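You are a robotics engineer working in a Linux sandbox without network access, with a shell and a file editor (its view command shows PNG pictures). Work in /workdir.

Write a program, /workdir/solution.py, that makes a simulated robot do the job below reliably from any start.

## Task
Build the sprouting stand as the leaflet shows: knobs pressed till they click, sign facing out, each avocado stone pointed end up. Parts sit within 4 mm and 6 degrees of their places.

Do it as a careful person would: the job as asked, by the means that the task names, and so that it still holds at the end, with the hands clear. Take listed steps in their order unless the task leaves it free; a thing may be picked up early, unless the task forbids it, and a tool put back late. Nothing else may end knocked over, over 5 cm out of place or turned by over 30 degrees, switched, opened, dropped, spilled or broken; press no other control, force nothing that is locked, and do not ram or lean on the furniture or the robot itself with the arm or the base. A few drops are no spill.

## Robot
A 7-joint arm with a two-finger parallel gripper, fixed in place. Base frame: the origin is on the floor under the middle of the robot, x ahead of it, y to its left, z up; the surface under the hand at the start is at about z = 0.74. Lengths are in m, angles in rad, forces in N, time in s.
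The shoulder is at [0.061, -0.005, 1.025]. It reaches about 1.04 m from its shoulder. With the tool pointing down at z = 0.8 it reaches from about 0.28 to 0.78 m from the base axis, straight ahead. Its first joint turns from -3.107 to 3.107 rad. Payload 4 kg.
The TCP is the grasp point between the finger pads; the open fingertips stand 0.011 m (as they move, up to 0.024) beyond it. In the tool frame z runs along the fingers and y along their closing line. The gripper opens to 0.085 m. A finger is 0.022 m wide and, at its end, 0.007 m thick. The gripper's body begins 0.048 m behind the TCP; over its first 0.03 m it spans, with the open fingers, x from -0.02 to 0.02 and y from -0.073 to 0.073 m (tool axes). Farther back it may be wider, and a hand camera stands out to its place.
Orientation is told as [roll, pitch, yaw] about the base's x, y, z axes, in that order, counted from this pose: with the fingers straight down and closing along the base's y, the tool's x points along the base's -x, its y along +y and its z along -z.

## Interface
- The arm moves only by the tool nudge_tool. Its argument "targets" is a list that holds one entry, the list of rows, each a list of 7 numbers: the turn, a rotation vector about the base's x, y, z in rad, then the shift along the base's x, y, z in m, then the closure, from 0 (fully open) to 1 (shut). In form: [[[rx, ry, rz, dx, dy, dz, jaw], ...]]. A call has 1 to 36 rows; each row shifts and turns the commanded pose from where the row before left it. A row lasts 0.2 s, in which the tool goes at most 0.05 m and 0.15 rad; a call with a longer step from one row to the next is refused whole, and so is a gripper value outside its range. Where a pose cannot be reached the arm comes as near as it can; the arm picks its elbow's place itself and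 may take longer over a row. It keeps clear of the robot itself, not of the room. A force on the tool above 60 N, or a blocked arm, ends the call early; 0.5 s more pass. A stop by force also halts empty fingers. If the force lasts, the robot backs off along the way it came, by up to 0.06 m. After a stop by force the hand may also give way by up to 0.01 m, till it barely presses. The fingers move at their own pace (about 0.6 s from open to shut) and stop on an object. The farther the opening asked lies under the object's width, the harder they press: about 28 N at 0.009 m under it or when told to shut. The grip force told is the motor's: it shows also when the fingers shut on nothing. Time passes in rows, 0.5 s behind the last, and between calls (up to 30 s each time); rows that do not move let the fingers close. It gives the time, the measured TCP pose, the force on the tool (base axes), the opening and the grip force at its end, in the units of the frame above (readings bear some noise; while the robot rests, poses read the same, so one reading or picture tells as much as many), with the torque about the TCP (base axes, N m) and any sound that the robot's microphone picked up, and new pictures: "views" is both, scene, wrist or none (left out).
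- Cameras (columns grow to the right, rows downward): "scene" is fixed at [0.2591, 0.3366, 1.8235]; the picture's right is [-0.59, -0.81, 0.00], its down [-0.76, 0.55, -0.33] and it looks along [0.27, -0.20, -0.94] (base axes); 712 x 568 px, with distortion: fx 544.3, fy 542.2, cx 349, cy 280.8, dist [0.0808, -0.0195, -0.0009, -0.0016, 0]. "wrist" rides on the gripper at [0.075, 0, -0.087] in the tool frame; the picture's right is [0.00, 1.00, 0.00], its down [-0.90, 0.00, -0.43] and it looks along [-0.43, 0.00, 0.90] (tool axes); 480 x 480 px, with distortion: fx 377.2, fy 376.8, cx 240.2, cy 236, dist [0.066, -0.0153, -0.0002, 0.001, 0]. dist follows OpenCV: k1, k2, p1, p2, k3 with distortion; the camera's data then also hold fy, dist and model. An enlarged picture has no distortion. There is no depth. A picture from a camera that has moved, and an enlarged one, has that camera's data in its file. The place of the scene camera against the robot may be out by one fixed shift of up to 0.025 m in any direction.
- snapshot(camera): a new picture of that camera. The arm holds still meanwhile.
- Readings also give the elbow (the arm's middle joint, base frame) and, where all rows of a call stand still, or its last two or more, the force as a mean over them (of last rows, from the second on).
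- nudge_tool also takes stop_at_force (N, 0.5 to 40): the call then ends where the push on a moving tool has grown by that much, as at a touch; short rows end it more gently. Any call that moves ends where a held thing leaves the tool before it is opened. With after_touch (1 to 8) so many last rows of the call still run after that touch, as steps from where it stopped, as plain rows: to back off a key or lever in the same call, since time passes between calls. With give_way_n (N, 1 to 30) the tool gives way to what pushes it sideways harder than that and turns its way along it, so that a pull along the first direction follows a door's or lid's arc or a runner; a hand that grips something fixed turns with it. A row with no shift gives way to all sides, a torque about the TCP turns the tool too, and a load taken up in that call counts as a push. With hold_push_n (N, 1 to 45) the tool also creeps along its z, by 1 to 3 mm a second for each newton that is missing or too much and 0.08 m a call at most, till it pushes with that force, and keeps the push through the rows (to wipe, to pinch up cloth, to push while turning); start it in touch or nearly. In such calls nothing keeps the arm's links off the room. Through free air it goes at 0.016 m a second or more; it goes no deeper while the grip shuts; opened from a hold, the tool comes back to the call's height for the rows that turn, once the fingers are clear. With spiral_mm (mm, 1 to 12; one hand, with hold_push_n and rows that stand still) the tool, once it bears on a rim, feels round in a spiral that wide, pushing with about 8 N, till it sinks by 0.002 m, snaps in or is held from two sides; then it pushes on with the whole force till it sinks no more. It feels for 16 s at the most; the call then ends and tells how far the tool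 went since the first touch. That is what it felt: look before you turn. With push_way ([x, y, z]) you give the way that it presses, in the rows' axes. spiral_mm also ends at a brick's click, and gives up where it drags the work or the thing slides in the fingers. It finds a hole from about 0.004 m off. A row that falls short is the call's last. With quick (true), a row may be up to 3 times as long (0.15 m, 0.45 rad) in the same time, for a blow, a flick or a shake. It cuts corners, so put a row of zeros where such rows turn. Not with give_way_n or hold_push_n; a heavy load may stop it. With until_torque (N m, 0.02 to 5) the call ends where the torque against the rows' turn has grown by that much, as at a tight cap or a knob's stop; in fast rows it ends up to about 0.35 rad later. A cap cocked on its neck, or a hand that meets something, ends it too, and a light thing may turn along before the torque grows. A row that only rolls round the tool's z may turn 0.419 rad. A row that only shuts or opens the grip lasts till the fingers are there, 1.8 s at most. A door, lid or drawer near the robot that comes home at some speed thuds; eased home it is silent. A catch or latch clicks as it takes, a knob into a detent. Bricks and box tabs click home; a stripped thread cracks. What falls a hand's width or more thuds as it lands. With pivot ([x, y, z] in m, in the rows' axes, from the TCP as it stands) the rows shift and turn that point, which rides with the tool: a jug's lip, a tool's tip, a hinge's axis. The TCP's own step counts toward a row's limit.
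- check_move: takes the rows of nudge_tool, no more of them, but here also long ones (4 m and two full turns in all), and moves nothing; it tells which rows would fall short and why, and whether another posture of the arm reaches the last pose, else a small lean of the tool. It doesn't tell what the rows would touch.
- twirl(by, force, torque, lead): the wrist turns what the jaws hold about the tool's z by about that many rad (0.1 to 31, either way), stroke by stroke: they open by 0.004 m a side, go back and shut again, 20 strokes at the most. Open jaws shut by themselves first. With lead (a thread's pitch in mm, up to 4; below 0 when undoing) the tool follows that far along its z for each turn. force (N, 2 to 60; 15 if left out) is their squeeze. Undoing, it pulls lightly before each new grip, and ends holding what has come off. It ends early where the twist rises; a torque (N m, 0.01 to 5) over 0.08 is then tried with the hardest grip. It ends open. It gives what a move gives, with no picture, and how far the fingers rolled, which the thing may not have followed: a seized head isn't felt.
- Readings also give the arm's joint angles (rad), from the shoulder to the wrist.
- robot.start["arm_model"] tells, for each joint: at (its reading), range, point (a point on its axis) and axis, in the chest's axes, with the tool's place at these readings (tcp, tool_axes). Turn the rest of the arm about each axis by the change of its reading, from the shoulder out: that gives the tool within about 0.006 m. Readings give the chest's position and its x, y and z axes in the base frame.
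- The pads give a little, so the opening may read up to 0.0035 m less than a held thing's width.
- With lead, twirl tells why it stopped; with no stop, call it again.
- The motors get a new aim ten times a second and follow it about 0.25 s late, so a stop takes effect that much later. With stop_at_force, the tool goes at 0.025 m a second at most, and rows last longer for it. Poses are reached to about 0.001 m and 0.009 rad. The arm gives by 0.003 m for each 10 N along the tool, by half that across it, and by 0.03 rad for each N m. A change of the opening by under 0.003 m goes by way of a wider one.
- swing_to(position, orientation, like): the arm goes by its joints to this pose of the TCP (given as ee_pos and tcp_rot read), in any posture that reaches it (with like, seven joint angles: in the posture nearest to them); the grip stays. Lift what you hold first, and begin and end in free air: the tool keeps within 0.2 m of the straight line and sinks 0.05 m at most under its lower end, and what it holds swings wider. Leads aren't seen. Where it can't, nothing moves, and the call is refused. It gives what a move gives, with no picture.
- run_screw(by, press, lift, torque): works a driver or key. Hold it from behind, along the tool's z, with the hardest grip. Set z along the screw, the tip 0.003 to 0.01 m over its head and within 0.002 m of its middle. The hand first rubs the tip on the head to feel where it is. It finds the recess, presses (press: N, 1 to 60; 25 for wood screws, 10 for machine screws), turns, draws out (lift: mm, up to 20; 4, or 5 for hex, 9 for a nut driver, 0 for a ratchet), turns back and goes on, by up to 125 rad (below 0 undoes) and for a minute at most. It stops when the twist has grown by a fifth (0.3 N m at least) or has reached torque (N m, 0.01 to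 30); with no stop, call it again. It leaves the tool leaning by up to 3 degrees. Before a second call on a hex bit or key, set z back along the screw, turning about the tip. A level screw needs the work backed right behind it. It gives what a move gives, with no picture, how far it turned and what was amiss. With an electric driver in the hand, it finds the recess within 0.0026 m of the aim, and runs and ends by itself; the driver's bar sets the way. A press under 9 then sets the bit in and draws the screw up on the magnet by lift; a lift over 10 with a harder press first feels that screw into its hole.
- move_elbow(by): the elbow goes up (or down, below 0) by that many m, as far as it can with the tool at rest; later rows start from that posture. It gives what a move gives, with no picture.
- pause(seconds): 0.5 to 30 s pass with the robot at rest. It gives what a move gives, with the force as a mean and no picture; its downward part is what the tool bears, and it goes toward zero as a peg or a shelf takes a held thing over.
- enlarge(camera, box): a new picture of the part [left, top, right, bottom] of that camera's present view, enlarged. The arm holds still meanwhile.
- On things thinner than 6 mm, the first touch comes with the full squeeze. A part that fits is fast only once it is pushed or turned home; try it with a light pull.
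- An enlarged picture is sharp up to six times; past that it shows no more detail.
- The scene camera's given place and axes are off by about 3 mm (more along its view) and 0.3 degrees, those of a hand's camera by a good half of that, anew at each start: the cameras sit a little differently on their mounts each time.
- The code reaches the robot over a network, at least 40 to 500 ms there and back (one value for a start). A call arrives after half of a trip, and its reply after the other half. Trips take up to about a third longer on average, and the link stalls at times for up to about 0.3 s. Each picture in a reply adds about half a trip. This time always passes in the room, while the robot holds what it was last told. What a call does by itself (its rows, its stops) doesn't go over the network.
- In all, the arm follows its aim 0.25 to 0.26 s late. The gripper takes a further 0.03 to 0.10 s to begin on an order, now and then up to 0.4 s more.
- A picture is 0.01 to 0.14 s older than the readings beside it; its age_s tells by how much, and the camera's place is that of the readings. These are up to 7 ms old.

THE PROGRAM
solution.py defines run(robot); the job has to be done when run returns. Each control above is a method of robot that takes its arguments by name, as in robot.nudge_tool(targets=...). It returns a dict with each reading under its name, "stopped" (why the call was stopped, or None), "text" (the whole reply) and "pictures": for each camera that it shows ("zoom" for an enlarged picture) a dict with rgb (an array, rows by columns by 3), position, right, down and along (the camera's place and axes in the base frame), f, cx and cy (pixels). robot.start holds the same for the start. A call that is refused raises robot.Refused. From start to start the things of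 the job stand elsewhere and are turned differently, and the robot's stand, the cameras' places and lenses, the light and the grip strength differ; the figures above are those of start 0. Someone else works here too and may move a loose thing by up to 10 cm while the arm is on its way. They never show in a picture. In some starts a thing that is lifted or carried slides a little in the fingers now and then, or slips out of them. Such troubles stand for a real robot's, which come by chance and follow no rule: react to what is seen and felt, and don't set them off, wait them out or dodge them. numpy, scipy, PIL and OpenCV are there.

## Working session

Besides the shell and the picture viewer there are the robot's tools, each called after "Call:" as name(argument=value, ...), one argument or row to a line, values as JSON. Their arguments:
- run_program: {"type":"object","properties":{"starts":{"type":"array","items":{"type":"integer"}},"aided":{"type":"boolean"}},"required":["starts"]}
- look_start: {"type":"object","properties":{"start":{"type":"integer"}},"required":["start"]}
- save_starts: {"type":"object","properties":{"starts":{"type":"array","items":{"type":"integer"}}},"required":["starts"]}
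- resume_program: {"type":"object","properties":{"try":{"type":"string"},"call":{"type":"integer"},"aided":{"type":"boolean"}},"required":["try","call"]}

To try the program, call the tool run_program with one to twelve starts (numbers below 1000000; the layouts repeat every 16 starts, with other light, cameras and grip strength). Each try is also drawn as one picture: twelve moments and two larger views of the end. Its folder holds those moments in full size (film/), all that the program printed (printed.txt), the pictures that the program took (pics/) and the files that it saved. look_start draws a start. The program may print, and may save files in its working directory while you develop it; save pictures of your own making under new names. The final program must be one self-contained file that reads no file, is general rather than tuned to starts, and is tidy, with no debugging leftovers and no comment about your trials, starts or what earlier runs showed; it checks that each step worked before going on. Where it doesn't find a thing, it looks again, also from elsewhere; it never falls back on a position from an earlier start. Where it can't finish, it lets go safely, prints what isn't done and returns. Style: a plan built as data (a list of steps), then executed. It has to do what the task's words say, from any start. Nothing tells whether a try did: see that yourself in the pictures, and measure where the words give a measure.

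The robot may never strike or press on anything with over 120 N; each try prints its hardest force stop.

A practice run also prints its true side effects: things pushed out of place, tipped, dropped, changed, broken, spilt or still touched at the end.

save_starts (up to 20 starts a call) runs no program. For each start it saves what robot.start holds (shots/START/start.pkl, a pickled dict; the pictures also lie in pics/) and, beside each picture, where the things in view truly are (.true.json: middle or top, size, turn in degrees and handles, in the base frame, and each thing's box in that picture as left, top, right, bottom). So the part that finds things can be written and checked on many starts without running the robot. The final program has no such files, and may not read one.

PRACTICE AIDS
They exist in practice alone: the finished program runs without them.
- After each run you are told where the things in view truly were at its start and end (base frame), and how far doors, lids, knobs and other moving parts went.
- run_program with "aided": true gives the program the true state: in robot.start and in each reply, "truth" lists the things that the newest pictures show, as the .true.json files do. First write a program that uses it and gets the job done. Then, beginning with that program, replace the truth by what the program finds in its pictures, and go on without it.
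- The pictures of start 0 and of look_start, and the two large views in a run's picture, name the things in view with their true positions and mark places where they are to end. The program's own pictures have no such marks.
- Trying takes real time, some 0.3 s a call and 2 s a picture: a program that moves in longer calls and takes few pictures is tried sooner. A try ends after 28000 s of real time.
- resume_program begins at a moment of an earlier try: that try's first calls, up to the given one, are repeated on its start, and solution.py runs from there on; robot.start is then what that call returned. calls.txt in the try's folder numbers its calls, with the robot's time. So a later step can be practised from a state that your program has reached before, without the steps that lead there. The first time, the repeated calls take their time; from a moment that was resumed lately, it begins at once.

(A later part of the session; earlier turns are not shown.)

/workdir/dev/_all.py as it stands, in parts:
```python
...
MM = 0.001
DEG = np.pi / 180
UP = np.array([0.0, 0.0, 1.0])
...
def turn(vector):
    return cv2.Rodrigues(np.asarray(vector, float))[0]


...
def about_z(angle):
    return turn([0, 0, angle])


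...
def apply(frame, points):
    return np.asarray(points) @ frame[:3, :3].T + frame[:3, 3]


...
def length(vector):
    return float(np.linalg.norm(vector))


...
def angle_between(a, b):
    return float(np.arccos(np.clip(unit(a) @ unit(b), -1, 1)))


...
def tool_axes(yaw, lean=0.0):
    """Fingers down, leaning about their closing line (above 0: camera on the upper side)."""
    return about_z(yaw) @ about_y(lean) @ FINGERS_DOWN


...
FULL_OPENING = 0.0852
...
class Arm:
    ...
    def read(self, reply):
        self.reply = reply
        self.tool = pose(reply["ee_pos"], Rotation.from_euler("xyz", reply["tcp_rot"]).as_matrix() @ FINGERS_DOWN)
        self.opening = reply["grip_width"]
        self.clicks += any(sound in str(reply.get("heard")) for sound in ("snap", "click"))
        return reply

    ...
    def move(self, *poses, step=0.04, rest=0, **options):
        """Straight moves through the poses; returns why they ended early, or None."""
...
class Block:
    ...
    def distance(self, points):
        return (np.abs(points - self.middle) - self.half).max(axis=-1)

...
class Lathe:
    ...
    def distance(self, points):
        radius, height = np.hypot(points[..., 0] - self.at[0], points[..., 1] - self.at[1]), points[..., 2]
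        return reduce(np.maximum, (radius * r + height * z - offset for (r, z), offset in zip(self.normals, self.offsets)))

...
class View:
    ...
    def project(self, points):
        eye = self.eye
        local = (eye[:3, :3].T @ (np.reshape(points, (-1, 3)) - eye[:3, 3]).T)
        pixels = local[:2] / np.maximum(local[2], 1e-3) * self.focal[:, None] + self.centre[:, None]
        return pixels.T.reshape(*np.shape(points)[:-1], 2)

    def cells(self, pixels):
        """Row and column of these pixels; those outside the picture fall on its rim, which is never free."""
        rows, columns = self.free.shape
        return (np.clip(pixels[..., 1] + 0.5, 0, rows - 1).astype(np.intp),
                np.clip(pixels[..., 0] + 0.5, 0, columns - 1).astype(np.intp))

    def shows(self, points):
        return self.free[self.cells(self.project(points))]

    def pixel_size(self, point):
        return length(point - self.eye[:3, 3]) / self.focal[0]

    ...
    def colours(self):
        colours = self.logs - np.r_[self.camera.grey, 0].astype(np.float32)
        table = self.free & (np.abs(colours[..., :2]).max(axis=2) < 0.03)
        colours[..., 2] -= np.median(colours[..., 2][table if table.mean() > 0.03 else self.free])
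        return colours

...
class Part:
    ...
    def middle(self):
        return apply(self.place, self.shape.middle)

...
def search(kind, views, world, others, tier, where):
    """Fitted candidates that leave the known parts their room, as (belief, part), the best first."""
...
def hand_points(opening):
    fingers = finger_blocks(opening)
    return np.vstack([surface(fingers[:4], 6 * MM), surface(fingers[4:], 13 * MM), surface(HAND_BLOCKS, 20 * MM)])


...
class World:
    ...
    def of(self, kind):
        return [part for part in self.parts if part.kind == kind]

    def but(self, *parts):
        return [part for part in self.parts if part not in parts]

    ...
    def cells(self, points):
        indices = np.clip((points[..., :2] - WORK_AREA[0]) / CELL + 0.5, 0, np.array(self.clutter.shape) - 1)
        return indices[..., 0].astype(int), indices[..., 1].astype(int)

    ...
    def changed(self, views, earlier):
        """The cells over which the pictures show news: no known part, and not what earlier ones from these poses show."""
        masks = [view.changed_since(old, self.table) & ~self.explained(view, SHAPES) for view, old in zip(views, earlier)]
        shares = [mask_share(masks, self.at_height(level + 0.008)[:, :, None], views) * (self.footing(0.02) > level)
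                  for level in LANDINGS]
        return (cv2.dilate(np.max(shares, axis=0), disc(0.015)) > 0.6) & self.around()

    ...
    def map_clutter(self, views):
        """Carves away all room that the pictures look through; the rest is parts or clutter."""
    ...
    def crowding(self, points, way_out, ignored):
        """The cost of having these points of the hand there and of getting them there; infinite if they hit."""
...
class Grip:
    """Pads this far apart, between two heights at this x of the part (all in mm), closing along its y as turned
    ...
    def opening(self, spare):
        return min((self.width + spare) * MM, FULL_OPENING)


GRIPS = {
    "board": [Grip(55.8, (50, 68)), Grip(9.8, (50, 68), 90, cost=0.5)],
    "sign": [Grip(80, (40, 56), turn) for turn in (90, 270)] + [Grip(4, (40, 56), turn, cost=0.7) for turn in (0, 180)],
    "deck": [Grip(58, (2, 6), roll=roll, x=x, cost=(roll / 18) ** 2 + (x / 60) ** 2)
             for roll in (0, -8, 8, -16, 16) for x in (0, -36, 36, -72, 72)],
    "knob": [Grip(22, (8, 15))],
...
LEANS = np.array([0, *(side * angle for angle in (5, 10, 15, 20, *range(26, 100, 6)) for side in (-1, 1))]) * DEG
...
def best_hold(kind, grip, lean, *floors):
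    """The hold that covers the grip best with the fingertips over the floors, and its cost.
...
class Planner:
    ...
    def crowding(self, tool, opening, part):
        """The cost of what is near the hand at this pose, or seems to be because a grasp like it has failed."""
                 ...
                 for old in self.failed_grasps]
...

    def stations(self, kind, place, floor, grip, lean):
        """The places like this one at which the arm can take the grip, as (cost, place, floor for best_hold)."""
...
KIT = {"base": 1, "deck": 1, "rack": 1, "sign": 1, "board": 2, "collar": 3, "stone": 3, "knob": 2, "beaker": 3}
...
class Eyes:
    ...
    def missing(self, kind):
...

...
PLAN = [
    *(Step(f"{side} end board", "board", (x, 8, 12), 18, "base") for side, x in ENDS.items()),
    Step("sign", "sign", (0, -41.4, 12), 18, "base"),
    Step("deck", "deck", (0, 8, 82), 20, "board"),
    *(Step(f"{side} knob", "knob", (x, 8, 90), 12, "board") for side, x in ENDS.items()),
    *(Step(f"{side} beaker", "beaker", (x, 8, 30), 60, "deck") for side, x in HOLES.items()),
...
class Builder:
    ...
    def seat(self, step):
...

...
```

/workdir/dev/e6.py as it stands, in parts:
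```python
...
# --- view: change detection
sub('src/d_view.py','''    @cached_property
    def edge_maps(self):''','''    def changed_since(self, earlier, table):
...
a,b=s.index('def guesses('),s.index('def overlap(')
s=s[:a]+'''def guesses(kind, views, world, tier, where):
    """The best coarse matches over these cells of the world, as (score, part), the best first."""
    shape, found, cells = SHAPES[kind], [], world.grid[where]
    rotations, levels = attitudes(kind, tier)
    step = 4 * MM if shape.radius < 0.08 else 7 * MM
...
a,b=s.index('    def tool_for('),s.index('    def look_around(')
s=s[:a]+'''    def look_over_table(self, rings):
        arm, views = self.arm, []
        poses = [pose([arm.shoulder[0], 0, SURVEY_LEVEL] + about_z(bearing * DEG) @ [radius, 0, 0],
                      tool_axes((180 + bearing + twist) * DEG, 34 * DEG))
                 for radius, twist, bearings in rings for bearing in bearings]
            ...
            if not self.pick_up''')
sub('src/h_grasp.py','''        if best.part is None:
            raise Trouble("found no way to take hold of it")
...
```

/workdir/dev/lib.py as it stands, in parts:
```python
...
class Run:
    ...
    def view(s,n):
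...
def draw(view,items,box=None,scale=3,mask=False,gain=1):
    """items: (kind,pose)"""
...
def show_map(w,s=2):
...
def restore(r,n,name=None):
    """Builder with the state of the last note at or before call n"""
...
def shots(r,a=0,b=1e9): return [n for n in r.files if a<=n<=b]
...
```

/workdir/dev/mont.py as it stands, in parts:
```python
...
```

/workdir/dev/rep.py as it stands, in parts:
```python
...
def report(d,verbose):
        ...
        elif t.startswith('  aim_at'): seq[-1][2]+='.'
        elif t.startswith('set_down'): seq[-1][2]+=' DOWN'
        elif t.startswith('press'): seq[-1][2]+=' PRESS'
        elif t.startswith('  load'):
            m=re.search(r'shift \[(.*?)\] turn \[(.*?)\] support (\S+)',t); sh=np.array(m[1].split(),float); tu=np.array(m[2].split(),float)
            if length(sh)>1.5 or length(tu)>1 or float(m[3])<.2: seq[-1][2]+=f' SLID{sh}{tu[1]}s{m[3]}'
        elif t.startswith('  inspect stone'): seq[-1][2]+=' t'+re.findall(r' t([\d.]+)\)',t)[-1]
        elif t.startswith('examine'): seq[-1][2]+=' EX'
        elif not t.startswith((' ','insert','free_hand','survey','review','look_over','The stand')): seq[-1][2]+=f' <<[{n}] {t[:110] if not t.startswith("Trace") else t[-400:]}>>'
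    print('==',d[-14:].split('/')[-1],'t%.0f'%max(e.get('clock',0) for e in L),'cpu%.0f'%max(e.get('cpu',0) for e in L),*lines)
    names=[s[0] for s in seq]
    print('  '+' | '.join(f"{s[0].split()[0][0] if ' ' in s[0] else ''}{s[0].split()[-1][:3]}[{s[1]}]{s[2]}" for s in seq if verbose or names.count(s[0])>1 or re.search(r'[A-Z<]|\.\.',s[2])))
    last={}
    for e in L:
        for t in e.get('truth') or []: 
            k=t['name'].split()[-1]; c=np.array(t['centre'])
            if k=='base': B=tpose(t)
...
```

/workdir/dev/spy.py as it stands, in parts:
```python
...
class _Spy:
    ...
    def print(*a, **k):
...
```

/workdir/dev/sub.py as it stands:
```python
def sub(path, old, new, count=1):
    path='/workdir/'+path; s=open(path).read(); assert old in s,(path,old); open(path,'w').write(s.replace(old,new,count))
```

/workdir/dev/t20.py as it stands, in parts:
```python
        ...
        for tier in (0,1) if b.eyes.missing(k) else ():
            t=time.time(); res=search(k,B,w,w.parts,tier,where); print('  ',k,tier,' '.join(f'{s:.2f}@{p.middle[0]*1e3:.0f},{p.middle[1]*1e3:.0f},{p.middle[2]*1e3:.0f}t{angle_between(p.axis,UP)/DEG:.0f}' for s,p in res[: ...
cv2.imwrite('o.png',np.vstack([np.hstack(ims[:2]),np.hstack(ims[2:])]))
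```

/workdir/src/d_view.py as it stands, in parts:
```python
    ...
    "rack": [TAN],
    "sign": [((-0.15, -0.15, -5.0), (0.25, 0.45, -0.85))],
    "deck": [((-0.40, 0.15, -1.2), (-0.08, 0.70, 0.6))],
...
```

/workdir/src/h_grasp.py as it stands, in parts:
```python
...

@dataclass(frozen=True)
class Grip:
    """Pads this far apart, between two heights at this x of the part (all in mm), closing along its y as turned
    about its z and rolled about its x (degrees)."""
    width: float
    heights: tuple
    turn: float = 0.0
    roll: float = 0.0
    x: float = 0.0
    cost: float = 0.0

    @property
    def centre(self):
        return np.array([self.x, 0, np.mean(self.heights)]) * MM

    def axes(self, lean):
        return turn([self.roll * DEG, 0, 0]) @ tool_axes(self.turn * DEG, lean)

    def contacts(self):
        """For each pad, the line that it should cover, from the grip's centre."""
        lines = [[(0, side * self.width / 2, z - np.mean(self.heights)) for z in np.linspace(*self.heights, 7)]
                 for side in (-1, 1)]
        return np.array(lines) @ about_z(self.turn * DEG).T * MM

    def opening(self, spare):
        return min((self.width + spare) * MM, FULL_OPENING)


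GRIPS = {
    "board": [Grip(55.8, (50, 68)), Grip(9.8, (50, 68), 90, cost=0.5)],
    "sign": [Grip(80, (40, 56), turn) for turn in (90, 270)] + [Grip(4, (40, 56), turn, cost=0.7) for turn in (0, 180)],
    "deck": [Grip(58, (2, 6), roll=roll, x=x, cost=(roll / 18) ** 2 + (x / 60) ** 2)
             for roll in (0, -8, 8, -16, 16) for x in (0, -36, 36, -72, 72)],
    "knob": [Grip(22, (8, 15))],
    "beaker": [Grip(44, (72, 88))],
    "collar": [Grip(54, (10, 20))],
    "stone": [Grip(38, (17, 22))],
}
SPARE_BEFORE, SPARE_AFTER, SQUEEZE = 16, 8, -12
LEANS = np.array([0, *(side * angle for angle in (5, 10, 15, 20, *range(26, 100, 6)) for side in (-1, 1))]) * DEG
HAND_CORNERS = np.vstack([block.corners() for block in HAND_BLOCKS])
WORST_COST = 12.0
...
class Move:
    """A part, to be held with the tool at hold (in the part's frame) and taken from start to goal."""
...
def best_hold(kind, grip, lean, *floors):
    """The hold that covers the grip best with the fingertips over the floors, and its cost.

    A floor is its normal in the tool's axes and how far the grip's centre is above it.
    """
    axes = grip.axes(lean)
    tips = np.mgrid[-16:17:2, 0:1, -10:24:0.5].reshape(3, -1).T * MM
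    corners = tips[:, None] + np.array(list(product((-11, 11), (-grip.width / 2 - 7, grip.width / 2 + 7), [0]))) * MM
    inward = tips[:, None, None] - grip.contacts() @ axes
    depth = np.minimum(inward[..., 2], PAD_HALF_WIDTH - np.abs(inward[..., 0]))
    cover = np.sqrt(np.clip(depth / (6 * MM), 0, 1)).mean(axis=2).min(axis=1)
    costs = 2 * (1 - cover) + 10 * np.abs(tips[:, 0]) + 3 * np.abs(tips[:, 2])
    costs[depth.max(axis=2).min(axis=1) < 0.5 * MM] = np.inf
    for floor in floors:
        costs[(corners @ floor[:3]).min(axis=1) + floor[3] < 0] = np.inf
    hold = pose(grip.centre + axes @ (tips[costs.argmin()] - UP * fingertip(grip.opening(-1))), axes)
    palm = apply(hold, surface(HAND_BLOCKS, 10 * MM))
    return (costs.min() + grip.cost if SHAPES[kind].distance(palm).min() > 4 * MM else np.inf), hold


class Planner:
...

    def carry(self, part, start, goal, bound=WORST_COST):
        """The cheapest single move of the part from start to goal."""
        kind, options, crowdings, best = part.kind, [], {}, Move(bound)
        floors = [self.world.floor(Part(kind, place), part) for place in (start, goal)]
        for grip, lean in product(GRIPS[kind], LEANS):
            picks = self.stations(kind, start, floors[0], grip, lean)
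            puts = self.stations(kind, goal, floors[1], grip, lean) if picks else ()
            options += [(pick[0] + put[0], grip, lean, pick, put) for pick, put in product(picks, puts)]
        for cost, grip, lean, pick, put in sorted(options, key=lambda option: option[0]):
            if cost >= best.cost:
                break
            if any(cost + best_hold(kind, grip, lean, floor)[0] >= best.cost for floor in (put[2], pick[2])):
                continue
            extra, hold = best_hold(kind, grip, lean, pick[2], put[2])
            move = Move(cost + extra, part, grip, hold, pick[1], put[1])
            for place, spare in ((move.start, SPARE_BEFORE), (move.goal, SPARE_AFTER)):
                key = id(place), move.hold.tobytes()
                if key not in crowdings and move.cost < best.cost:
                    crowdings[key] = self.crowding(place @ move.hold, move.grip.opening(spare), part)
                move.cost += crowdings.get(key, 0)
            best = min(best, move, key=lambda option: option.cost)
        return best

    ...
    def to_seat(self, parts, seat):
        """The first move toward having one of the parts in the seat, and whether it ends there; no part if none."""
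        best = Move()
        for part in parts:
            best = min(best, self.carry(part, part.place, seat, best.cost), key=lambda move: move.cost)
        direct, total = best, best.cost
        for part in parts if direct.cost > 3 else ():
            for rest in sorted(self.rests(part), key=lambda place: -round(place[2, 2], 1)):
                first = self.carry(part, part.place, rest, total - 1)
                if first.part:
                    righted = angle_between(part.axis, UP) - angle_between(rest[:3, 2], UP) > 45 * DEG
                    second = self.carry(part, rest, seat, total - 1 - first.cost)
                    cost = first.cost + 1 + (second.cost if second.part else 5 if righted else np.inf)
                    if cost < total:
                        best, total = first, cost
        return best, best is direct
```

```bash
cd /workdir/dev; export OMP_NUM_THREADS=1 OPENBLAS_NUM_THREADS=1; sed -i "s/'insert','free_hand','survey',/'insert','free_hand','find_all','survey',/" rep.py; sed -i 's/seq\[-1\]\[2\]+=f. <<\[{n}\] {t\[:110\]/seq[-1][2]+=f'"'"' <<[{n}] {t.split(": ")[-1][:40]/' rep.py; python rep.py '017_start45' | cut -c1000-2500; for s in 46 47 48; do echo == $s; grep -vE 'support|relocate' ../runs/017_start$s/out.txt | sed -n '/DEVDROP/,$p' | tac | sed '/DEVDROP/q' | tac | head -34 | cut -c1-170; done
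```

```text
== 46
[85] DEVDROP 6 14
[86] right end board: the part left the fingers
[86] free_hand 
[88] survey [board(558.0,346.0,796.9 y-90.1 t0.0) board(558.0,346.0,805.9 y-90.1 t0.0) board(558.0,346.0,814.9 y-90.1 t0.0)..]
[114] review [v93 v95 v97..]
[114] find_all [v93 v95 v97..] # False [board(558.0,346.0,796.9 y-90.1 t0.0) board(558.0,346.0,805.9 y-90.1 t0.0) board(558.0,346.0,814.9 y-90.1 t0.0)..]
[114]    search board 0 0.25@605,566,790t0 0.16@556,569,790t0 6.2s
[114]    search board 1 0.39@611,414,749t90 0.27@605,564,782t5 0.23@616,370,758t85 0.22@560,346,811t2 0.21@535,582,755t91 28.6s
[114] examine board(611.2,413.8,748.9 y-105.9 t89.7) False
[123]    search board 0 0.12@620,380,790t0 0.11@585,383,790t0 0.10@625,399,790t0 0.07@595,423,790t0 0.07@604,397,790t0 2.2s
[123]    search board 1 0.34@611,414,747t91 0.21@626,400,758t87 0.17@624,379,775t92 0.16@612,388,744t90 0.12@580,397,835t90 5.2s
[123]    search board 2 0.22@608,403,767t90 0.18@597,384,780t36 0.18@605,421,751t93 0.17@620,382,759t70 0.17@587,432,800t125 15.2s
[123] examine board(557.2,107.0,808.4 y-91.7 t1.5) False
[134]    search board 0  2.2s
[134]    search board 1 0.18@556,106,796t2 0.13@562,127,771t94 0.13@590,138,816t2 5.1s
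[134]    search board 2 0.25@558,124,773t111 0.22@556,92,798t19 0.21@522,91,783t16 0.18@568,136,787t91 0.11@590,137,800t88 12.6s
[134] examine board(604.7,565.9,785.0 y-2.3 t0.8) False
[143]    search board 0 0.15@595,551,790t0 2.1s
[143]    search board 1 0.27@570,537,756t99 0.21@570,539,801t4 0.20@582,561,772t90 0.08@579,576,756t90 5.2s
[143]    search board 2 0.26@583,561,771t98 0.26@586,564,797t161 0.25@587,561,763t91 0.20@582,563,780t56 0.18@572,559,801t56 14.8s
[143] examine board(554.4,567.7,793.0 y-4.0 t2.0) False
[152]    search board 0 0.11@555,566,790t0 2.2s
[152]    search board 1 0.23@582,574,771t88 0.21@527,570,760t90 0.13@576,574,755t92 5.3s
[152]    search board 2 0.25@583,559,768t105 0.21@554,559,779t86 0.21@574,544,783t94 0.21@539,564,757t102 0.20@541,571,772t72 19.7s
[152]    search board 2 0.54@618,369,769t65 0.32@610,537,781t163 0.29@564,357,782t162 0.25@599,563,778t166 0.20@522,571,778t52 173.6s
[152] examine board(617.9,369.0,769.3 y-179.1 t64.6) False
[160]    search board 0 0.14@628,351,790t0 0.13@625,391,790t0 0.13@633,361,790t0 0.11@605,366,790t0 2.9s
[160]    search board 1 0.33@625,394,745t93 0.16@632,375,759t88 0.14@613,391,774t91 0.07@627,371,748t92 6.8s
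[160]    search board 2 0.29@639,356,757t110 0.27@642,371,750t95 0.21@630,362,769t125 0.15@622,391,770t125 0.12@613,383,759t93 18.3s
[160] work_on right end board
[160] right end board: found no way to take hold of it
[160] free_hand 
[162] survey [board(558.3,345.0,796.9 y-90.1 t0.0) board(558.3,345.0,805.9 y-90.1 t0.0) board(558.3,345.0,814.9 y-90.1 t0.0)..]
[188] review [v167 v169 v171..]
== 47
[159] DEVDROP 3 10
[160] sign: the part left the fingers
[160] free_hand 
[162] survey [board(577.6,345.9,796.3 y-88.8 t0.0) board(577.6,345.9,805.3 y-88.8 t0.0) board(577.6,345.9,814.3 y-88.8 t0.0)..]
[188] review [v168 v170 v172..]
[188] find_all [v168 v170 v172..] # False [board(577.6,345.9,796.3 y-88.8 t0.0) board(577.6,345.9,805.3 y-88.8 t0.0) board(577.6,345.9,814.3 y-88.8 t0.0)..]
[188]    search sign 0  0.9s
[188]    search sign 1  1.7s
[188] examine sign(530.6,225.3,795.4 y-89.1 t0.7) False
[199]    search sign 0  0.0s
[199]    search sign 1  0.0s
[199]    search sign 2  0.3s
[199] examine sign(479.0,538.4,776.4 y-85.1 t2.3) False
[209]    search sign 0  0.0s
[209]    search sign 1  0.0s
[209]    search sign 2  0.3s
[209] examine sign(530.6,225.3,791.7 y-89.6 t1.4) False
[219]    search sign 0  0.0s
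[219]    search sign 1  0.0s
[219]    search sign 2  0.3s
[219]    search sign 2 0.24@483,-363,792t86 0.22@629,176,799t145 0.21@482,-367,781t20 0.19@480,-385,778t89 0.18@527,-340,767t159 9.9s
[219] examine sign(482.6,-363.0,792.4 y-34.8 t85.6) False
[231]    search sign 0  0.0s
[231]    search sign 1  0.0s
[231]    search sign 2  0.3s
[231] examine sign(629.4,175.9,798.9 y90.1 t145.0) False
[241]    search sign 0  0.0s
[241]    search sign 1  0.1s
[241]    search sign 2  0.5s
[241] examine sign(482.3,-366.8,781.2 y-104.7 t20.0) False
[251]    search sign 0  0.0s
[251]    search sign 1  0.0s
[251]    search sign 2  0.3s
[276]    search sign 0  0.6s
== 48
[169] DEVDROP 4 14
[170] sign: the part left the fingers
[170] free_hand 
[172] survey [board(276.5,91.1,796.9 y-1.5 t0.0) board(276.5,91.1,805.9 y-1.5 t0.0) board(276.5,91.1,814.9 y-1.5 t0.0)..]
[197] review [v176 v178 v180..]
[197] find_all [v176 v178 v180..] # False [board(276.5,91.1,796.9 y-1.5 t0.0) board(276.5,91.1,805.9 y-1.5 t0.0) board(276.5,91.1,814.9 y-1.5 t0.0)..]
[197]    search sign 0  0.9s
[197]    search sign 1  1.5s
[197] examine sign(395.8,38.2,792.2 y-1.5 t0.8) False
[204]    search sign 0  0.0s
[204]    search sign 1  0.1s
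[204]    search sign 2  0.3s
[204] examine sign(394.4,37.4,787.7 y-1.9 t2.9) False
[214]    search sign 0  0.0s
[214]    search sign 1  0.1s
[214]    search sign 2  0.4s
[214] examine sign(554.5,478.9,765.4 y-89.8 t1.0) False
[224]    search sign 0  0.0s
[224]    search sign 1  0.0s
[224]    search sign 2  0.3s
[224]    search sign 2  7.5s
[248]    search sign 0  0.8s
[248]    search sign 1  2.1s
[248] examine sign(395.4,38.6,773.3 y-2.4 t3.4) False
[255]    search sign 0  0.0s
[255]    search sign 1  0.0s
[255]    search sign 2  0.3s
[255] examine sign(555.0,477.5,768.3 y-89.6 t2.5) False
[264]    search sign 0  0.0s
[264]    search sign 1  0.0s
[264]    search sign 2  0.3s
[264]    search sign 2  7.6s
[264] work_on sign
[264] sign: a sign is nowhere to be seen
```

```bash
cd /workdir/dev; export OMP_NUM_THREADS=1 OPENBLAS_NUM_THREADS=1; cat > crop.py <<'E'
from lib import *
def crops(pat,a,b,xyz,half=.075,count=4,size=250):
    r=Run(pat); c=np.array(xyz,float); V=[r.view(n) for n in shots(r,a,b)]
    V=sorted([v for v in V if v.shows(c+np.mgrid[-1:2,-1:2,0:1].reshape(3,-1).T*half*.4).mean()>.8],key=lambda v:v.pixel_size(c))
    V=[V[i] for i in np.unique(np.linspace(0,len(V)-1,count).astype(int))]; o=[]
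    for v in V:
        u=v.project(c); h=half/v.pixel_size(c); o.append(cv2.resize(draw(v,[],(u[0]-h,u[1]-h,u[0]+h,u[1]+h),size/2/h),(size,size)))
    return np.hstack(o+[np.zeros((size,size,3),np.uint8)]*(count-len(o)))
if __name__=='__main__':
    cv2.imwrite('o.png',np.vstack([crops('017_start46',88,162,(.618,.369,.769),count=5),crops('017_start47',162,632,(.46,.393,.742),count=5),crops('017_start48',172,555,(.521,.312,.748),count=5)]))
E
rm -f o.png; python crop.py; python rep.py '017_start45' | cut -c600-2500;  grep -vE 'support|relocate' ../runs/017_start45/out.txt | awk -F'[][]' '$2>=656 && $2<=720' | cut -c1-150 | head -20
```

```text
the fingers>> EX EX | rbea[550] 0.1/0. | mcol[570] 0.0/0 | mcol[576] 0.0/0. | rcol[617] 0.2/10 <<[627] DEVDROP 1 11>> <<[628] the part left the fingers>> EX | rcol[663] <<[663] found no way to take hold of it>> EX | rcol[700] 0.6/-20. | msto[721] 1.7/0 <<[732] DEVDROP 1 13>> <<[733] the part left the fingers>> EX | msto[767] 1.7/0. t2.7

[656] review [v635 v637 v639..]
[656] find_all [v635 v637 v639..] # False [board(382.9,190.3,796.8 y-32.8 t0.0) board(382.9,190.3,805.8 y-32.8 t0.0) board(382.9,190.3,814.8 y-32.8 t0
[656]    search collar 0 0.52@803,-147,750t0 0.12@934,-376,750t0 0.12@783,106,750t0 0.10@891,-13,750t0 0.09@769,137,750t0 2.9s
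[656]    search collar 1 0.59@929,-388,783t104 0.55@941,-398,768t104 0.54@802,-147,751t0 0.35@541,-350,769t82 0.26@892,-7,777t67 16.0s
[656] examine collar(928.8,-388.3,782.5 y-112.8 t104.0) False
[663]    search collar 0 0.10@895,-369,750t0 0.08@907,-415,750t0 0.08@918,-373,750t0 0.9s
[663]    search collar 1 0.43@938,-409,769t69 0.40@922,-400,766t70 0.33@897,-386,761t69 0.25@899,-410,776t97 0.18@930,-414,783t90 5.7s
[663]    search collar 2 0.38@921,-399,769t72 0.38@914,-388,782t71 0.35@896,-386,783t106 0.35@935,-402,778t73 0.31@902,-390,759t69 9.7s
[663] work_on right collar
[663] right collar: found no way to take hold of it
[663] free_hand 
[665] survey [board(383.1,191.2,796.8 y-32.8 t0.0) board(383.1,191.2,805.8 y-32.8 t0.0) board(383.1,191.2,814.8 y-32.8 t0.0)..]
[690] review [v669 v671 v673..]
[690] find_all [v669 v671 v673..] # False [board(383.1,191.2,796.8 y-32.8 t0.0) board(383.1,191.2,805.8 y-32.8 t0.0) board(383.1,191.2,814.8 y-32.8 t0
[690]    search collar 0 0.50@803,-147,750t0 0.13@904,117,750t0 0.13@922,-407,750t0 0.13@916,-375,750t0 0.11@890,215,750t0 2.8s
[690]    search collar 1 0.55@802,-147,751t1 0.54@937,-394,767t104 0.39@917,104,756t69 0.37@922,126,762t69 0.36@908,84,777t61 19.4s
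[690] examine collar(802.3,-147.0,751.3 y0.0 t0.6) False
[700]    search collar 0 0.48@802,-148,750t0 0.02@830,-168,750t0 1.0s
[700]    search collar 1 0.49@802,-148,750t0 0.14@793,-155,774t60 0.14@814,-159,760t63 0.13@790,-139,783t90 0.12@798,-133,761t92 6.2s
[700]    search collar 2 0.49@802,-148,750t0 0.17@795,-148,769t159 0.14@816,-152,762t120 10.1s
```

View /workdir/dev/o.png

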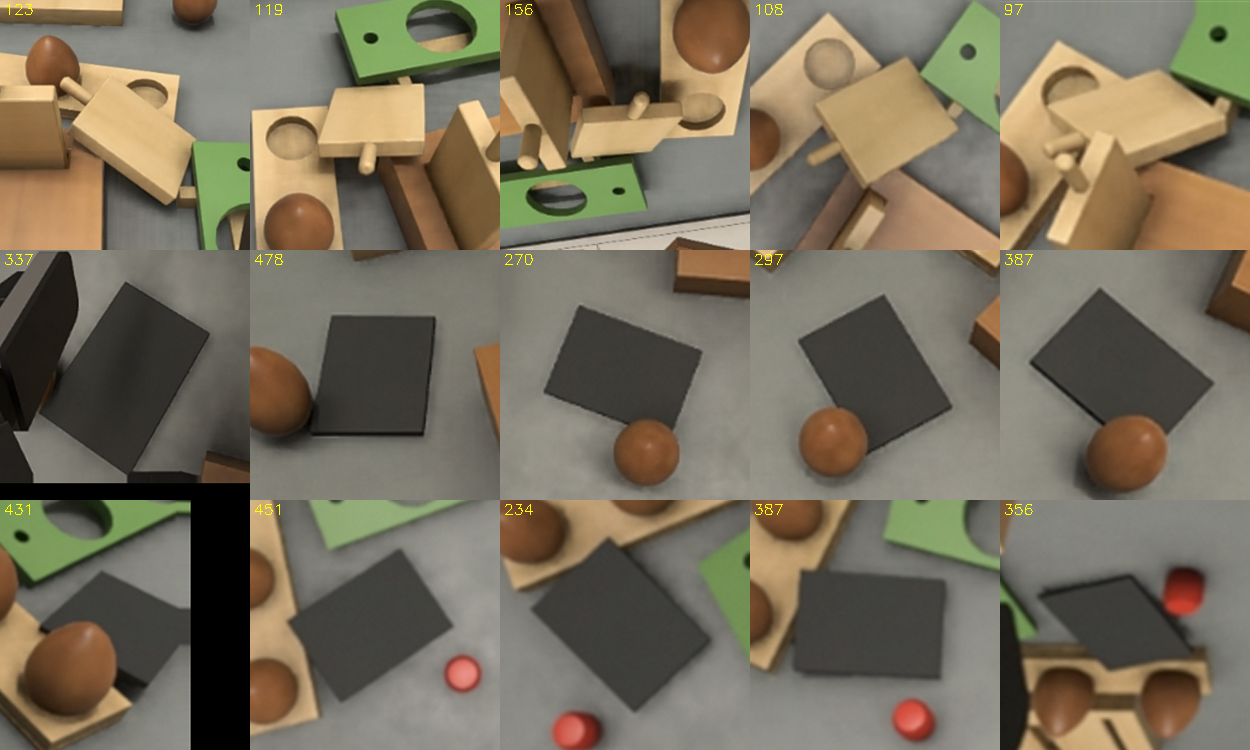

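```bash
cd /workdir/dev; export OMP_NUM_THREADS=1 OPENBLAS_NUM_THREADS=1; cat > t22.py <<'E'
from lib import *
for pat,a,c in (('017_start47',162,(.46,.393,.744)),('017_start48',172,(.521,.312,.75))):
    r=Run(pat); b=restore(r,a+30,'find_all'); C=[]
    for n in shots(r,a,a+200):
        v=r.view(n); P=np.array(c)+np.mgrid[-.012:.013:.004,-.012:.013:.004,0:1].reshape(3,-1).T
        if v.shows(P).all(): C.append(np.median(v.colours[v.cells(v.project(P))],0))
        r.cache.clear()
    print(pat,len(C)); print(np.percentile(C,[0,25,50,75,100],axis=0))
r=Run('017_start46'); b=restore(r,160,'work_on'); w=b.world; w.map_clutter([r.view(n) for n in shots(r,88,114)]); p=[p for p in w.of('board') if not p.step][0]; P=b.planner
print(p.place,w.floor(p,p)-w.table)
for grip in GRIPS['board']+[Grip(55.8,(26,44))]:
  for lean in LEANS:
    for cost,place,floor in P.stations('board',p.place,w.floor(p,p),grip,lean):
        e,hold=best_hold('board',grip,lean,floor); print(grip.width,grip.heights,round(lean/DEG),'%.1f %.1f'%(cost,e),['%.1f'%P.crowding(place@hold,grip.opening(s),p) for s in (16,8)],end=' | ')
  print()
E
python t22.py | cut -c1-1500
```

```text
017_start47 22
[[-0.01  0.   -0.87]
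 [-0.    0.   -0.75]
 [-0.    0.   -0.72]
 [ 0.    0.01 -0.6 ]
 [ 0.01  0.01 -0.56]]
017_start48 32
[[-0.01  0.   -0.91]
 [-0.    0.01 -0.7 ]
 [-0.    0.01 -0.65]
 [ 0.    0.01 -0.61]
 [ 0.    0.01 -0.55]]
[[-0.48 -0.36 -0.8   0.65]
 [-0.02 -0.91  0.42  0.35]
 [-0.88  0.22  0.43  0.75]
 [ 0.    0.    0.    1.  ]] 0.0008000000000000229
55.8 (50, 68) 0 2.6 0.0 ['inf', 'inf'] | 55.8 (50, 68) -5 2.1 0.0 ['inf', 'inf'] | 55.8 (50, 68) 5 3.3 0.0 ['inf', 'inf'] | 55.8 (50, 68) -10 1.8 0.0 ['inf', 'inf'] | 55.8 (50, 68) -15 1.6 0.0 ['inf', 'inf'] | 55.8 (50, 68) 15 1.7 0.0 ['inf', 'inf'] | 55.8 (50, 68) -20 1.4 0.0 ['inf', 'inf'] | 55.8 (50, 68) 20 1.4 0.0 ['inf', 'inf'] | 55.8 (50, 68) -26 1.1 0.0 ['inf', 'inf'] | 55.8 (50, 68) 26 1.1 0.0 ['inf', 'inf'] | 55.8 (50, 68) -32 1.0 0.0 ['inf', 'inf'] | 55.8 (50, 68) 32 1.0 0.0 ['inf', 'inf'] | 55.8 (50, 68) -38 0.8 0.1 ['inf', 'inf'] | 55.8 (50, 68) 38 0.8 0.1 ['inf', 'inf'] | 55.8 (50, 68) -44 0.7 0.1 ['inf', 'inf'] | 55.8 (50, 68) 44 0.7 0.1 ['inf', 'inf'] | 55.8 (50, 68) -50 0.5 0.1 ['inf', 'inf'] | 55.8 (50, 68) 50 0.5 0.1 ['inf', 'inf'] | 55.8 (50, 68) -56 0.5 0.2 ['inf', 'inf'] | 55.8 (50, 68) 56 0.5 0.2 ['inf', 'inf'] | 55.8 (50, 68) -62 1.2 0.2 ['inf', 'inf'] | 55.8 (50, 68) 62 1.2 0.2 ['inf', 'inf'] | 

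55.8 (26, 44) 0 3.0 inf ['inf', 'inf'] | 55.8 (26, 44) -5 2.3 inf ['inf', 'inf'] | 55.8 (26, 44) -10 1.8 inf ['inf', 'inf'] | 55.8 (26, 44) -15 1.6 inf ['inf', 'inf'] | 55.8 (26, 44) 15 2.2 inf ['inf', 'inf'] | 55.8 (26, 44) -20 1.4 inf ['inf', 'inf'] | 55.8 (26, 44) 20 1.5 inf ['inf', 'inf'] | 55.8 (26, 44) -26 1.1 0.1 ['inf', 'inf'] | 55.8 (26, 44) 26 1.1 0.1 ['inf', 'inf'] | 55.8 (26, 44) -32 1.0 0.1 ['inf', 'inf'] | 55.8 (26, 44) 32 1.0 0.1 ['inf', 'inf'] | 55.8 (26, 44) -38 0.8 0.1 ['inf', 'inf'] | 55.8 (26, 44) 38 0.8 0.1 ['inf', 'inf'] | 55.8 (26, 44) -44 0.7 0.1 ['inf', 'inf'] | 55.8 (26, 44) 44 0.7 0.1 ['inf', 'inf'] | 55.8 (26, 44) -50 0.5 0.1 ['inf', 'inf'] | 55.8 (26, 44) 50 0.5 0.1 ['inf', 'inf'] | 55.8 (26, 44) -56 0.6 0.2 ['inf', 'inf'] | 55.8 (26, 44) 56 0.6 0.2 ['inf', 'inf'] | 
```

```bash
cd /workdir/dev; export OMP_NUM_THREADS=1 OPENBLAS_NUM_THREADS=1; cat > e8.py <<'E'
from sub import sub
sub('src/d_view.py','''    "sign": [((-0.15, -0.15, -5.0), (0.25, 0.45, -0.85))],''','''    "sign": [((-0.15, -0.15, -5.0), (0.25, 0.45, -0.85)), ((-0.04, -0.04, -1.0), (0.04, 0.05, -0.42))],''')
s=open('/workdir/src/h_grasp.py').read()
a,b=s.index('@dataclass(frozen=True)\nclass Grip'),s.index('SPARE_BEFORE,')
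s=s[:a]+'''@dataclass(frozen=True)
class Grip:
    """Pads this far apart, between two heights at this x of the part (all in mm), closing along its y as turned
    about its z and tipped about its x (degrees). With roll, the hand is tipped against the faces that it pinches."""
    width: float
    heights: tuple
    turn: float = 0.0
    tip: float = 0.0
    roll: float = 0.0
    x: float = 0.0
    cost: float = 0.0

    @property
    def centre(self):
        return np.array([self.x, 0, np.mean(self.heights)]) * MM

    def axes(self, lean):
        return turn([(self.tip + self.roll) * DEG, 0, 0]) @ tool_axes(self.turn * DEG, lean)

    def contacts(self):
        """For each pad, the line that it should cover, from the grip's centre."""
        lines = [[(0, side * self.width / 2, z - np.mean(self.heights)) for z in np.linspace(*self.heights, 7)]
                 for side in (-1, 1)]
        return np.array(lines) @ (turn([self.tip * DEG, 0, 0]) @ about_z(self.turn * DEG)).T * MM

    def opening(self, spare):
        return min((self.width + spare) * MM, FULL_OPENING)


GRIPS = {
    "board": [Grip(55.8, (50, 68)), Grip(9.8, (50, 68), 90, cost=0.5)],
    "sign": [Grip(80, (40, 56), turn) for turn in (90, 270)] + [Grip(4, (40, 56), turn, cost=0.7) for turn in (0, 180)],
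    "deck": [Grip(58, (2, 6), roll=roll, x=x, cost=(roll / 18) ** 2 + (x / 60) ** 2)
             for roll in (0, -8, 8, -16, 16) for x in (0, -36, 36, -72, 72)],
    "knob": [Grip(22, (8, 15))],
    "beaker": [Grip(44, (72, 88))],
    "collar": [Grip(54, (10, 20))],
    "stone": [Grip(38, (17, 22))],
}
RESCUE_GRIPS = {  # good enough to take a fallen part to a free place
    "board": [Grip(55.8, (z, z + 16), cost=0.5) for z in (4, 27)] + [Grip(7.8, (76, 86), cost=1)],
    "sign": [Grip(80, (z, z + 16), turn, cost=0.5) for z in (2, 21) for turn in (90, 270)]
    + [Grip(58, (27.5, 30.5), tip=tip, x=x) for tip in (-90, 90) for x in (0, -26, 26)],
    "deck": [Grip(58, (2, 6), tip=180, x=x) for x in (0, -36, 36)],
    "beaker": [Grip(44, (z, z + 16), cost=0.5) for z in (8, 38)],
}
'''+s[b:]
open('/workdir/src/h_grasp.py','w').write(s)
sub('src/h_grasp.py','''    "deck": [Grip(58, (2, 6), tip=180, x=x) for x in (0, -36, 36)],
''','')
sub('src/h_grasp.py','''    def carry(self, part, start, goal, bound=WORST_COST):
        """The cheapest single move of the part from start to goal."""''','''    def carry(self, part, start, goal, grips, bound):
        """The cheapest single move of the part from start to goal, if there is one below the bound."""''')
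sub('src/h_grasp.py','product(GRIPS[kind], LEANS)','product(grips, LEANS)')
sub('src/h_grasp.py','''        best = Move()
        for part in parts:
            best = min(best, self.carry(part, part.place, seat, best.cost), key=lambda move: move.cost)''','''        best, grips = Move(), GRIPS[parts[0].kind]
        for part in parts:
            best = min(best, self.carry(part, part.place, seat, grips, best.cost), key=lambda move: move.cost)''')
sub('src/h_grasp.py','self.carry(part, part.place, rest, total - 1)','self.carry(part, part.place, rest, grips + RESCUE_GRIPS.get(part.kind, []), total - 1)')
sub('src/h_grasp.py','self.carry(part, rest, seat, total - 1 - first.cost)','self.carry(part, rest, seat, grips, total - 1 - first.cost)')
E
python e8.py; cat > t23.py <<'E'
from lib import *
r=Run('017_start46'); b=restore(r,160,'work_on'); w=b.world; w.map_clutter([r.view(n) for n in shots(r,88,114)]); p=[p for p in w.of('board') if not p.step][0]; P=b.planner
for grip in GRIPS['board']+RESCUE_GRIPS['board']:
  for lean in LEANS[[0,9,13,17,21]]:
    for cost,place,floor in P.stations('board',p.place,w.floor(p,p),grip,lean):
        e,hold=best_hold('board',grip,lean,floor); pts=apply(place@hold,hand_points(grip.opening(16)))
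        print(grip.width,grip.heights,round(lean/DEG),'%.1f %.1f'%(cost,e),'%.1f'%P.crowding(place@hold,grip.opening(16),p),[(o.kind,round(o.distance(pts).min()*1e3)) for o in w.but(p) if o.distance(pts).min()<.003])
t=time.time(); m,d=P.to_seat([p],b.seat(PLAN[1])); print(m.cost,m.grip,d,time.time()-t)
E
python t23.py
```

```text
55.8 (50, 68) 0 2.6 0.0 inf [('base', -2), ('stone', -15), ('board', -5)]
55.8 (50, 68) -26 1.1 0.0 inf [('base', -2), ('board', -5)]
55.8 (50, 68) -38 0.8 0.1 inf [('base', 1), ('board', -5)]
55.8 (50, 68) -50 0.5 0.1 inf [('board', -5)]
55.8 (50, 68) -62 1.2 0.2 inf [('board', -5)]
55.8 (4, 20) -26 1.1 1.5 inf [('board', -3)]
55.8 (4, 20) -38 0.8 1.4 2.6 []
55.8 (4, 20) -50 0.5 1.2 2.3 []
55.8 (27, 43) 0 3.0 inf inf [('base', -4), ('stone', -13), ('board', -5)]
55.8 (27, 43) -26 1.1 0.6 inf [('base', -3), ('board', -4)]
55.8 (27, 43) -38 0.8 0.5 inf [('base', -3), ('board', -5)]
55.8 (27, 43) -50 0.5 0.6 inf [('base', -4), ('board', -2)]
7.8 (76, 86) 0 2.4 1.0 inf [('base', 3), ('stone', -10)]
7.8 (76, 86) -26 1.1 1.0 1.2 [('stone', 2)]
7.8 (76, 86) -38 0.8 1.0 0.4 []
7.8 (76, 86) -50 0.5 1.0 0.2 []
7.8 (76, 86) -62 0.7 1.0 0.2 []
2.949525384725063 Grip(width=7.8, heights=(76, 86), turn=0.0, tip=0.0, roll=0.0, x=0.0, cost=1) False 9.07547926902771
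```

```bash
cd /workdir/dev; export OMP_NUM_THREADS=1 OPENBLAS_NUM_THREADS=1; cat > e9.py <<'E'
from sub import sub
sub('src/h_grasp.py','''about its z and tipped about its x (degrees). With roll, the hand is tipped against the faces that it pinches."""''','''about its z and tipped about its x (degrees). With roll, the hand is tipped against the faces that it pinches.
    The fingers stay over the part's shoulder."""''')
sub('src/h_grasp.py','''    x: float = 0.0
''','''    x: float = 0.0
    shoulder: float = -np.inf
''')
sub('src/h_grasp.py','Grip(7.8, (76, 86), cost=1)','Grip(7.8, (79, 87), shoulder=72, cost=1)')
sub('src/h_grasp.py','''    for floor in floors:
''','''    for floor in (*floors, (*axes[2], grip.centre[2] - grip.shoulder * MM)):
''')
E
python e9.py; python t23.py | tail -6; cat > t24.py <<'E'
from lib import *
ims=[]
for pat,n in (('017_start45',656),('017_start45',529),('017_start47',188),('017_start48',197)):
    r=Run(pat); b=restore(r,n,'find_all'); w=b.world
    A=[r.view(m) for m in shots(r)[:11]]; B=[r.view(m) for m in shots(r,0,n)[-11:]]
    where=w.changed(B,A); w.map_clutter(B)
    print([round(length(a.tool[:3,3]-b_.tool[:3,3])*1e3,1) for a,b_ in zip(A,B)])
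    m=show_map(w); W=cv2.resize(np.uint8(where)[::-1,::-1],None,fx=2,fy=2,interpolation=0)>0; m[W]=m[W]//2+np.array([0,127,0],np.uint8); ims.append(m)
    for k in KIT:
        for tier in (0,1) if b.eyes.missing(k) and k=='sign' else ():
            t=time.time(); res=search(k,B,w,w.parts,tier,where); print('  ',k,tier,' '.join(f'{s:.2f}@{p.middle[0]*1e3:.0f},{p.middle[1]*1e3:.0f},{p.middle[2]*1e3:.0f}t{angle_between(p.axis,UP)/DEG:.0f}' for s,p in res[:4]),'%.1fs'%(time.time()-t))
cv2.imwrite('o.png',np.vstack([np.hstack(ims[:2]),np.hstack(ims[2:])]))
E
rm o.png; python t24.py
```

```text
7.8 (79, 87) 0 2.4 1.0 inf [('stone', -10)]
7.8 (79, 87) -26 1.1 1.1 inf [('stone', 0)]
7.8 (79, 87) -38 0.8 1.1 0.3 []
7.8 (79, 87) -50 0.5 1.1 0.2 []
7.8 (79, 87) -62 0.7 1.1 0.1 []
3.0450355223340373 Grip(width=7.8, heights=(79, 87), turn=0.0, tip=0.0, roll=0.0, x=0.0, shoulder=72, cost=1) False 7.410204887390137
[2.2, 1.7, 1.3, 4.1, 3.5, 2.8, 2.4, 2.1, 2.1, 0.9, 4.8]
[2.1, 3.9, 1.4, 4.9, 3.7, 1.4, 3.2, 2.6, 2.9, 3.4, 2.7]
[0.9, 0.9, 1.8, 2.0, 0.5, 2.5, 2.6, 2.0, 2.6, 1.7, 2.8]
   sign 0 0.12@455,380,773t0 0.12@434,387,773t0 0.11@445,365,773t0 0.11@453,394,773t0 3.8s
   sign 1 0.59@460,393,742t91 0.32@453,406,741t90 0.31@447,385,743t92 0.31@466,415,742t88 8.1s
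[1.4, 2.7, 1.3, 0.7, 3.6, 1.6, 1.6, 0.9, 3.0, 2.8, 1.6]
   sign 0 0.14@502,307,774t0 0.12@507,308,774t0 0.12@505,329,774t0 0.10@539,326,774t0 3.2s
   sign 1 0.53@521,312,748t96 0.36@535,305,745t82 0.34@515,329,750t96 0.30@528,326,748t96 7.4s
```

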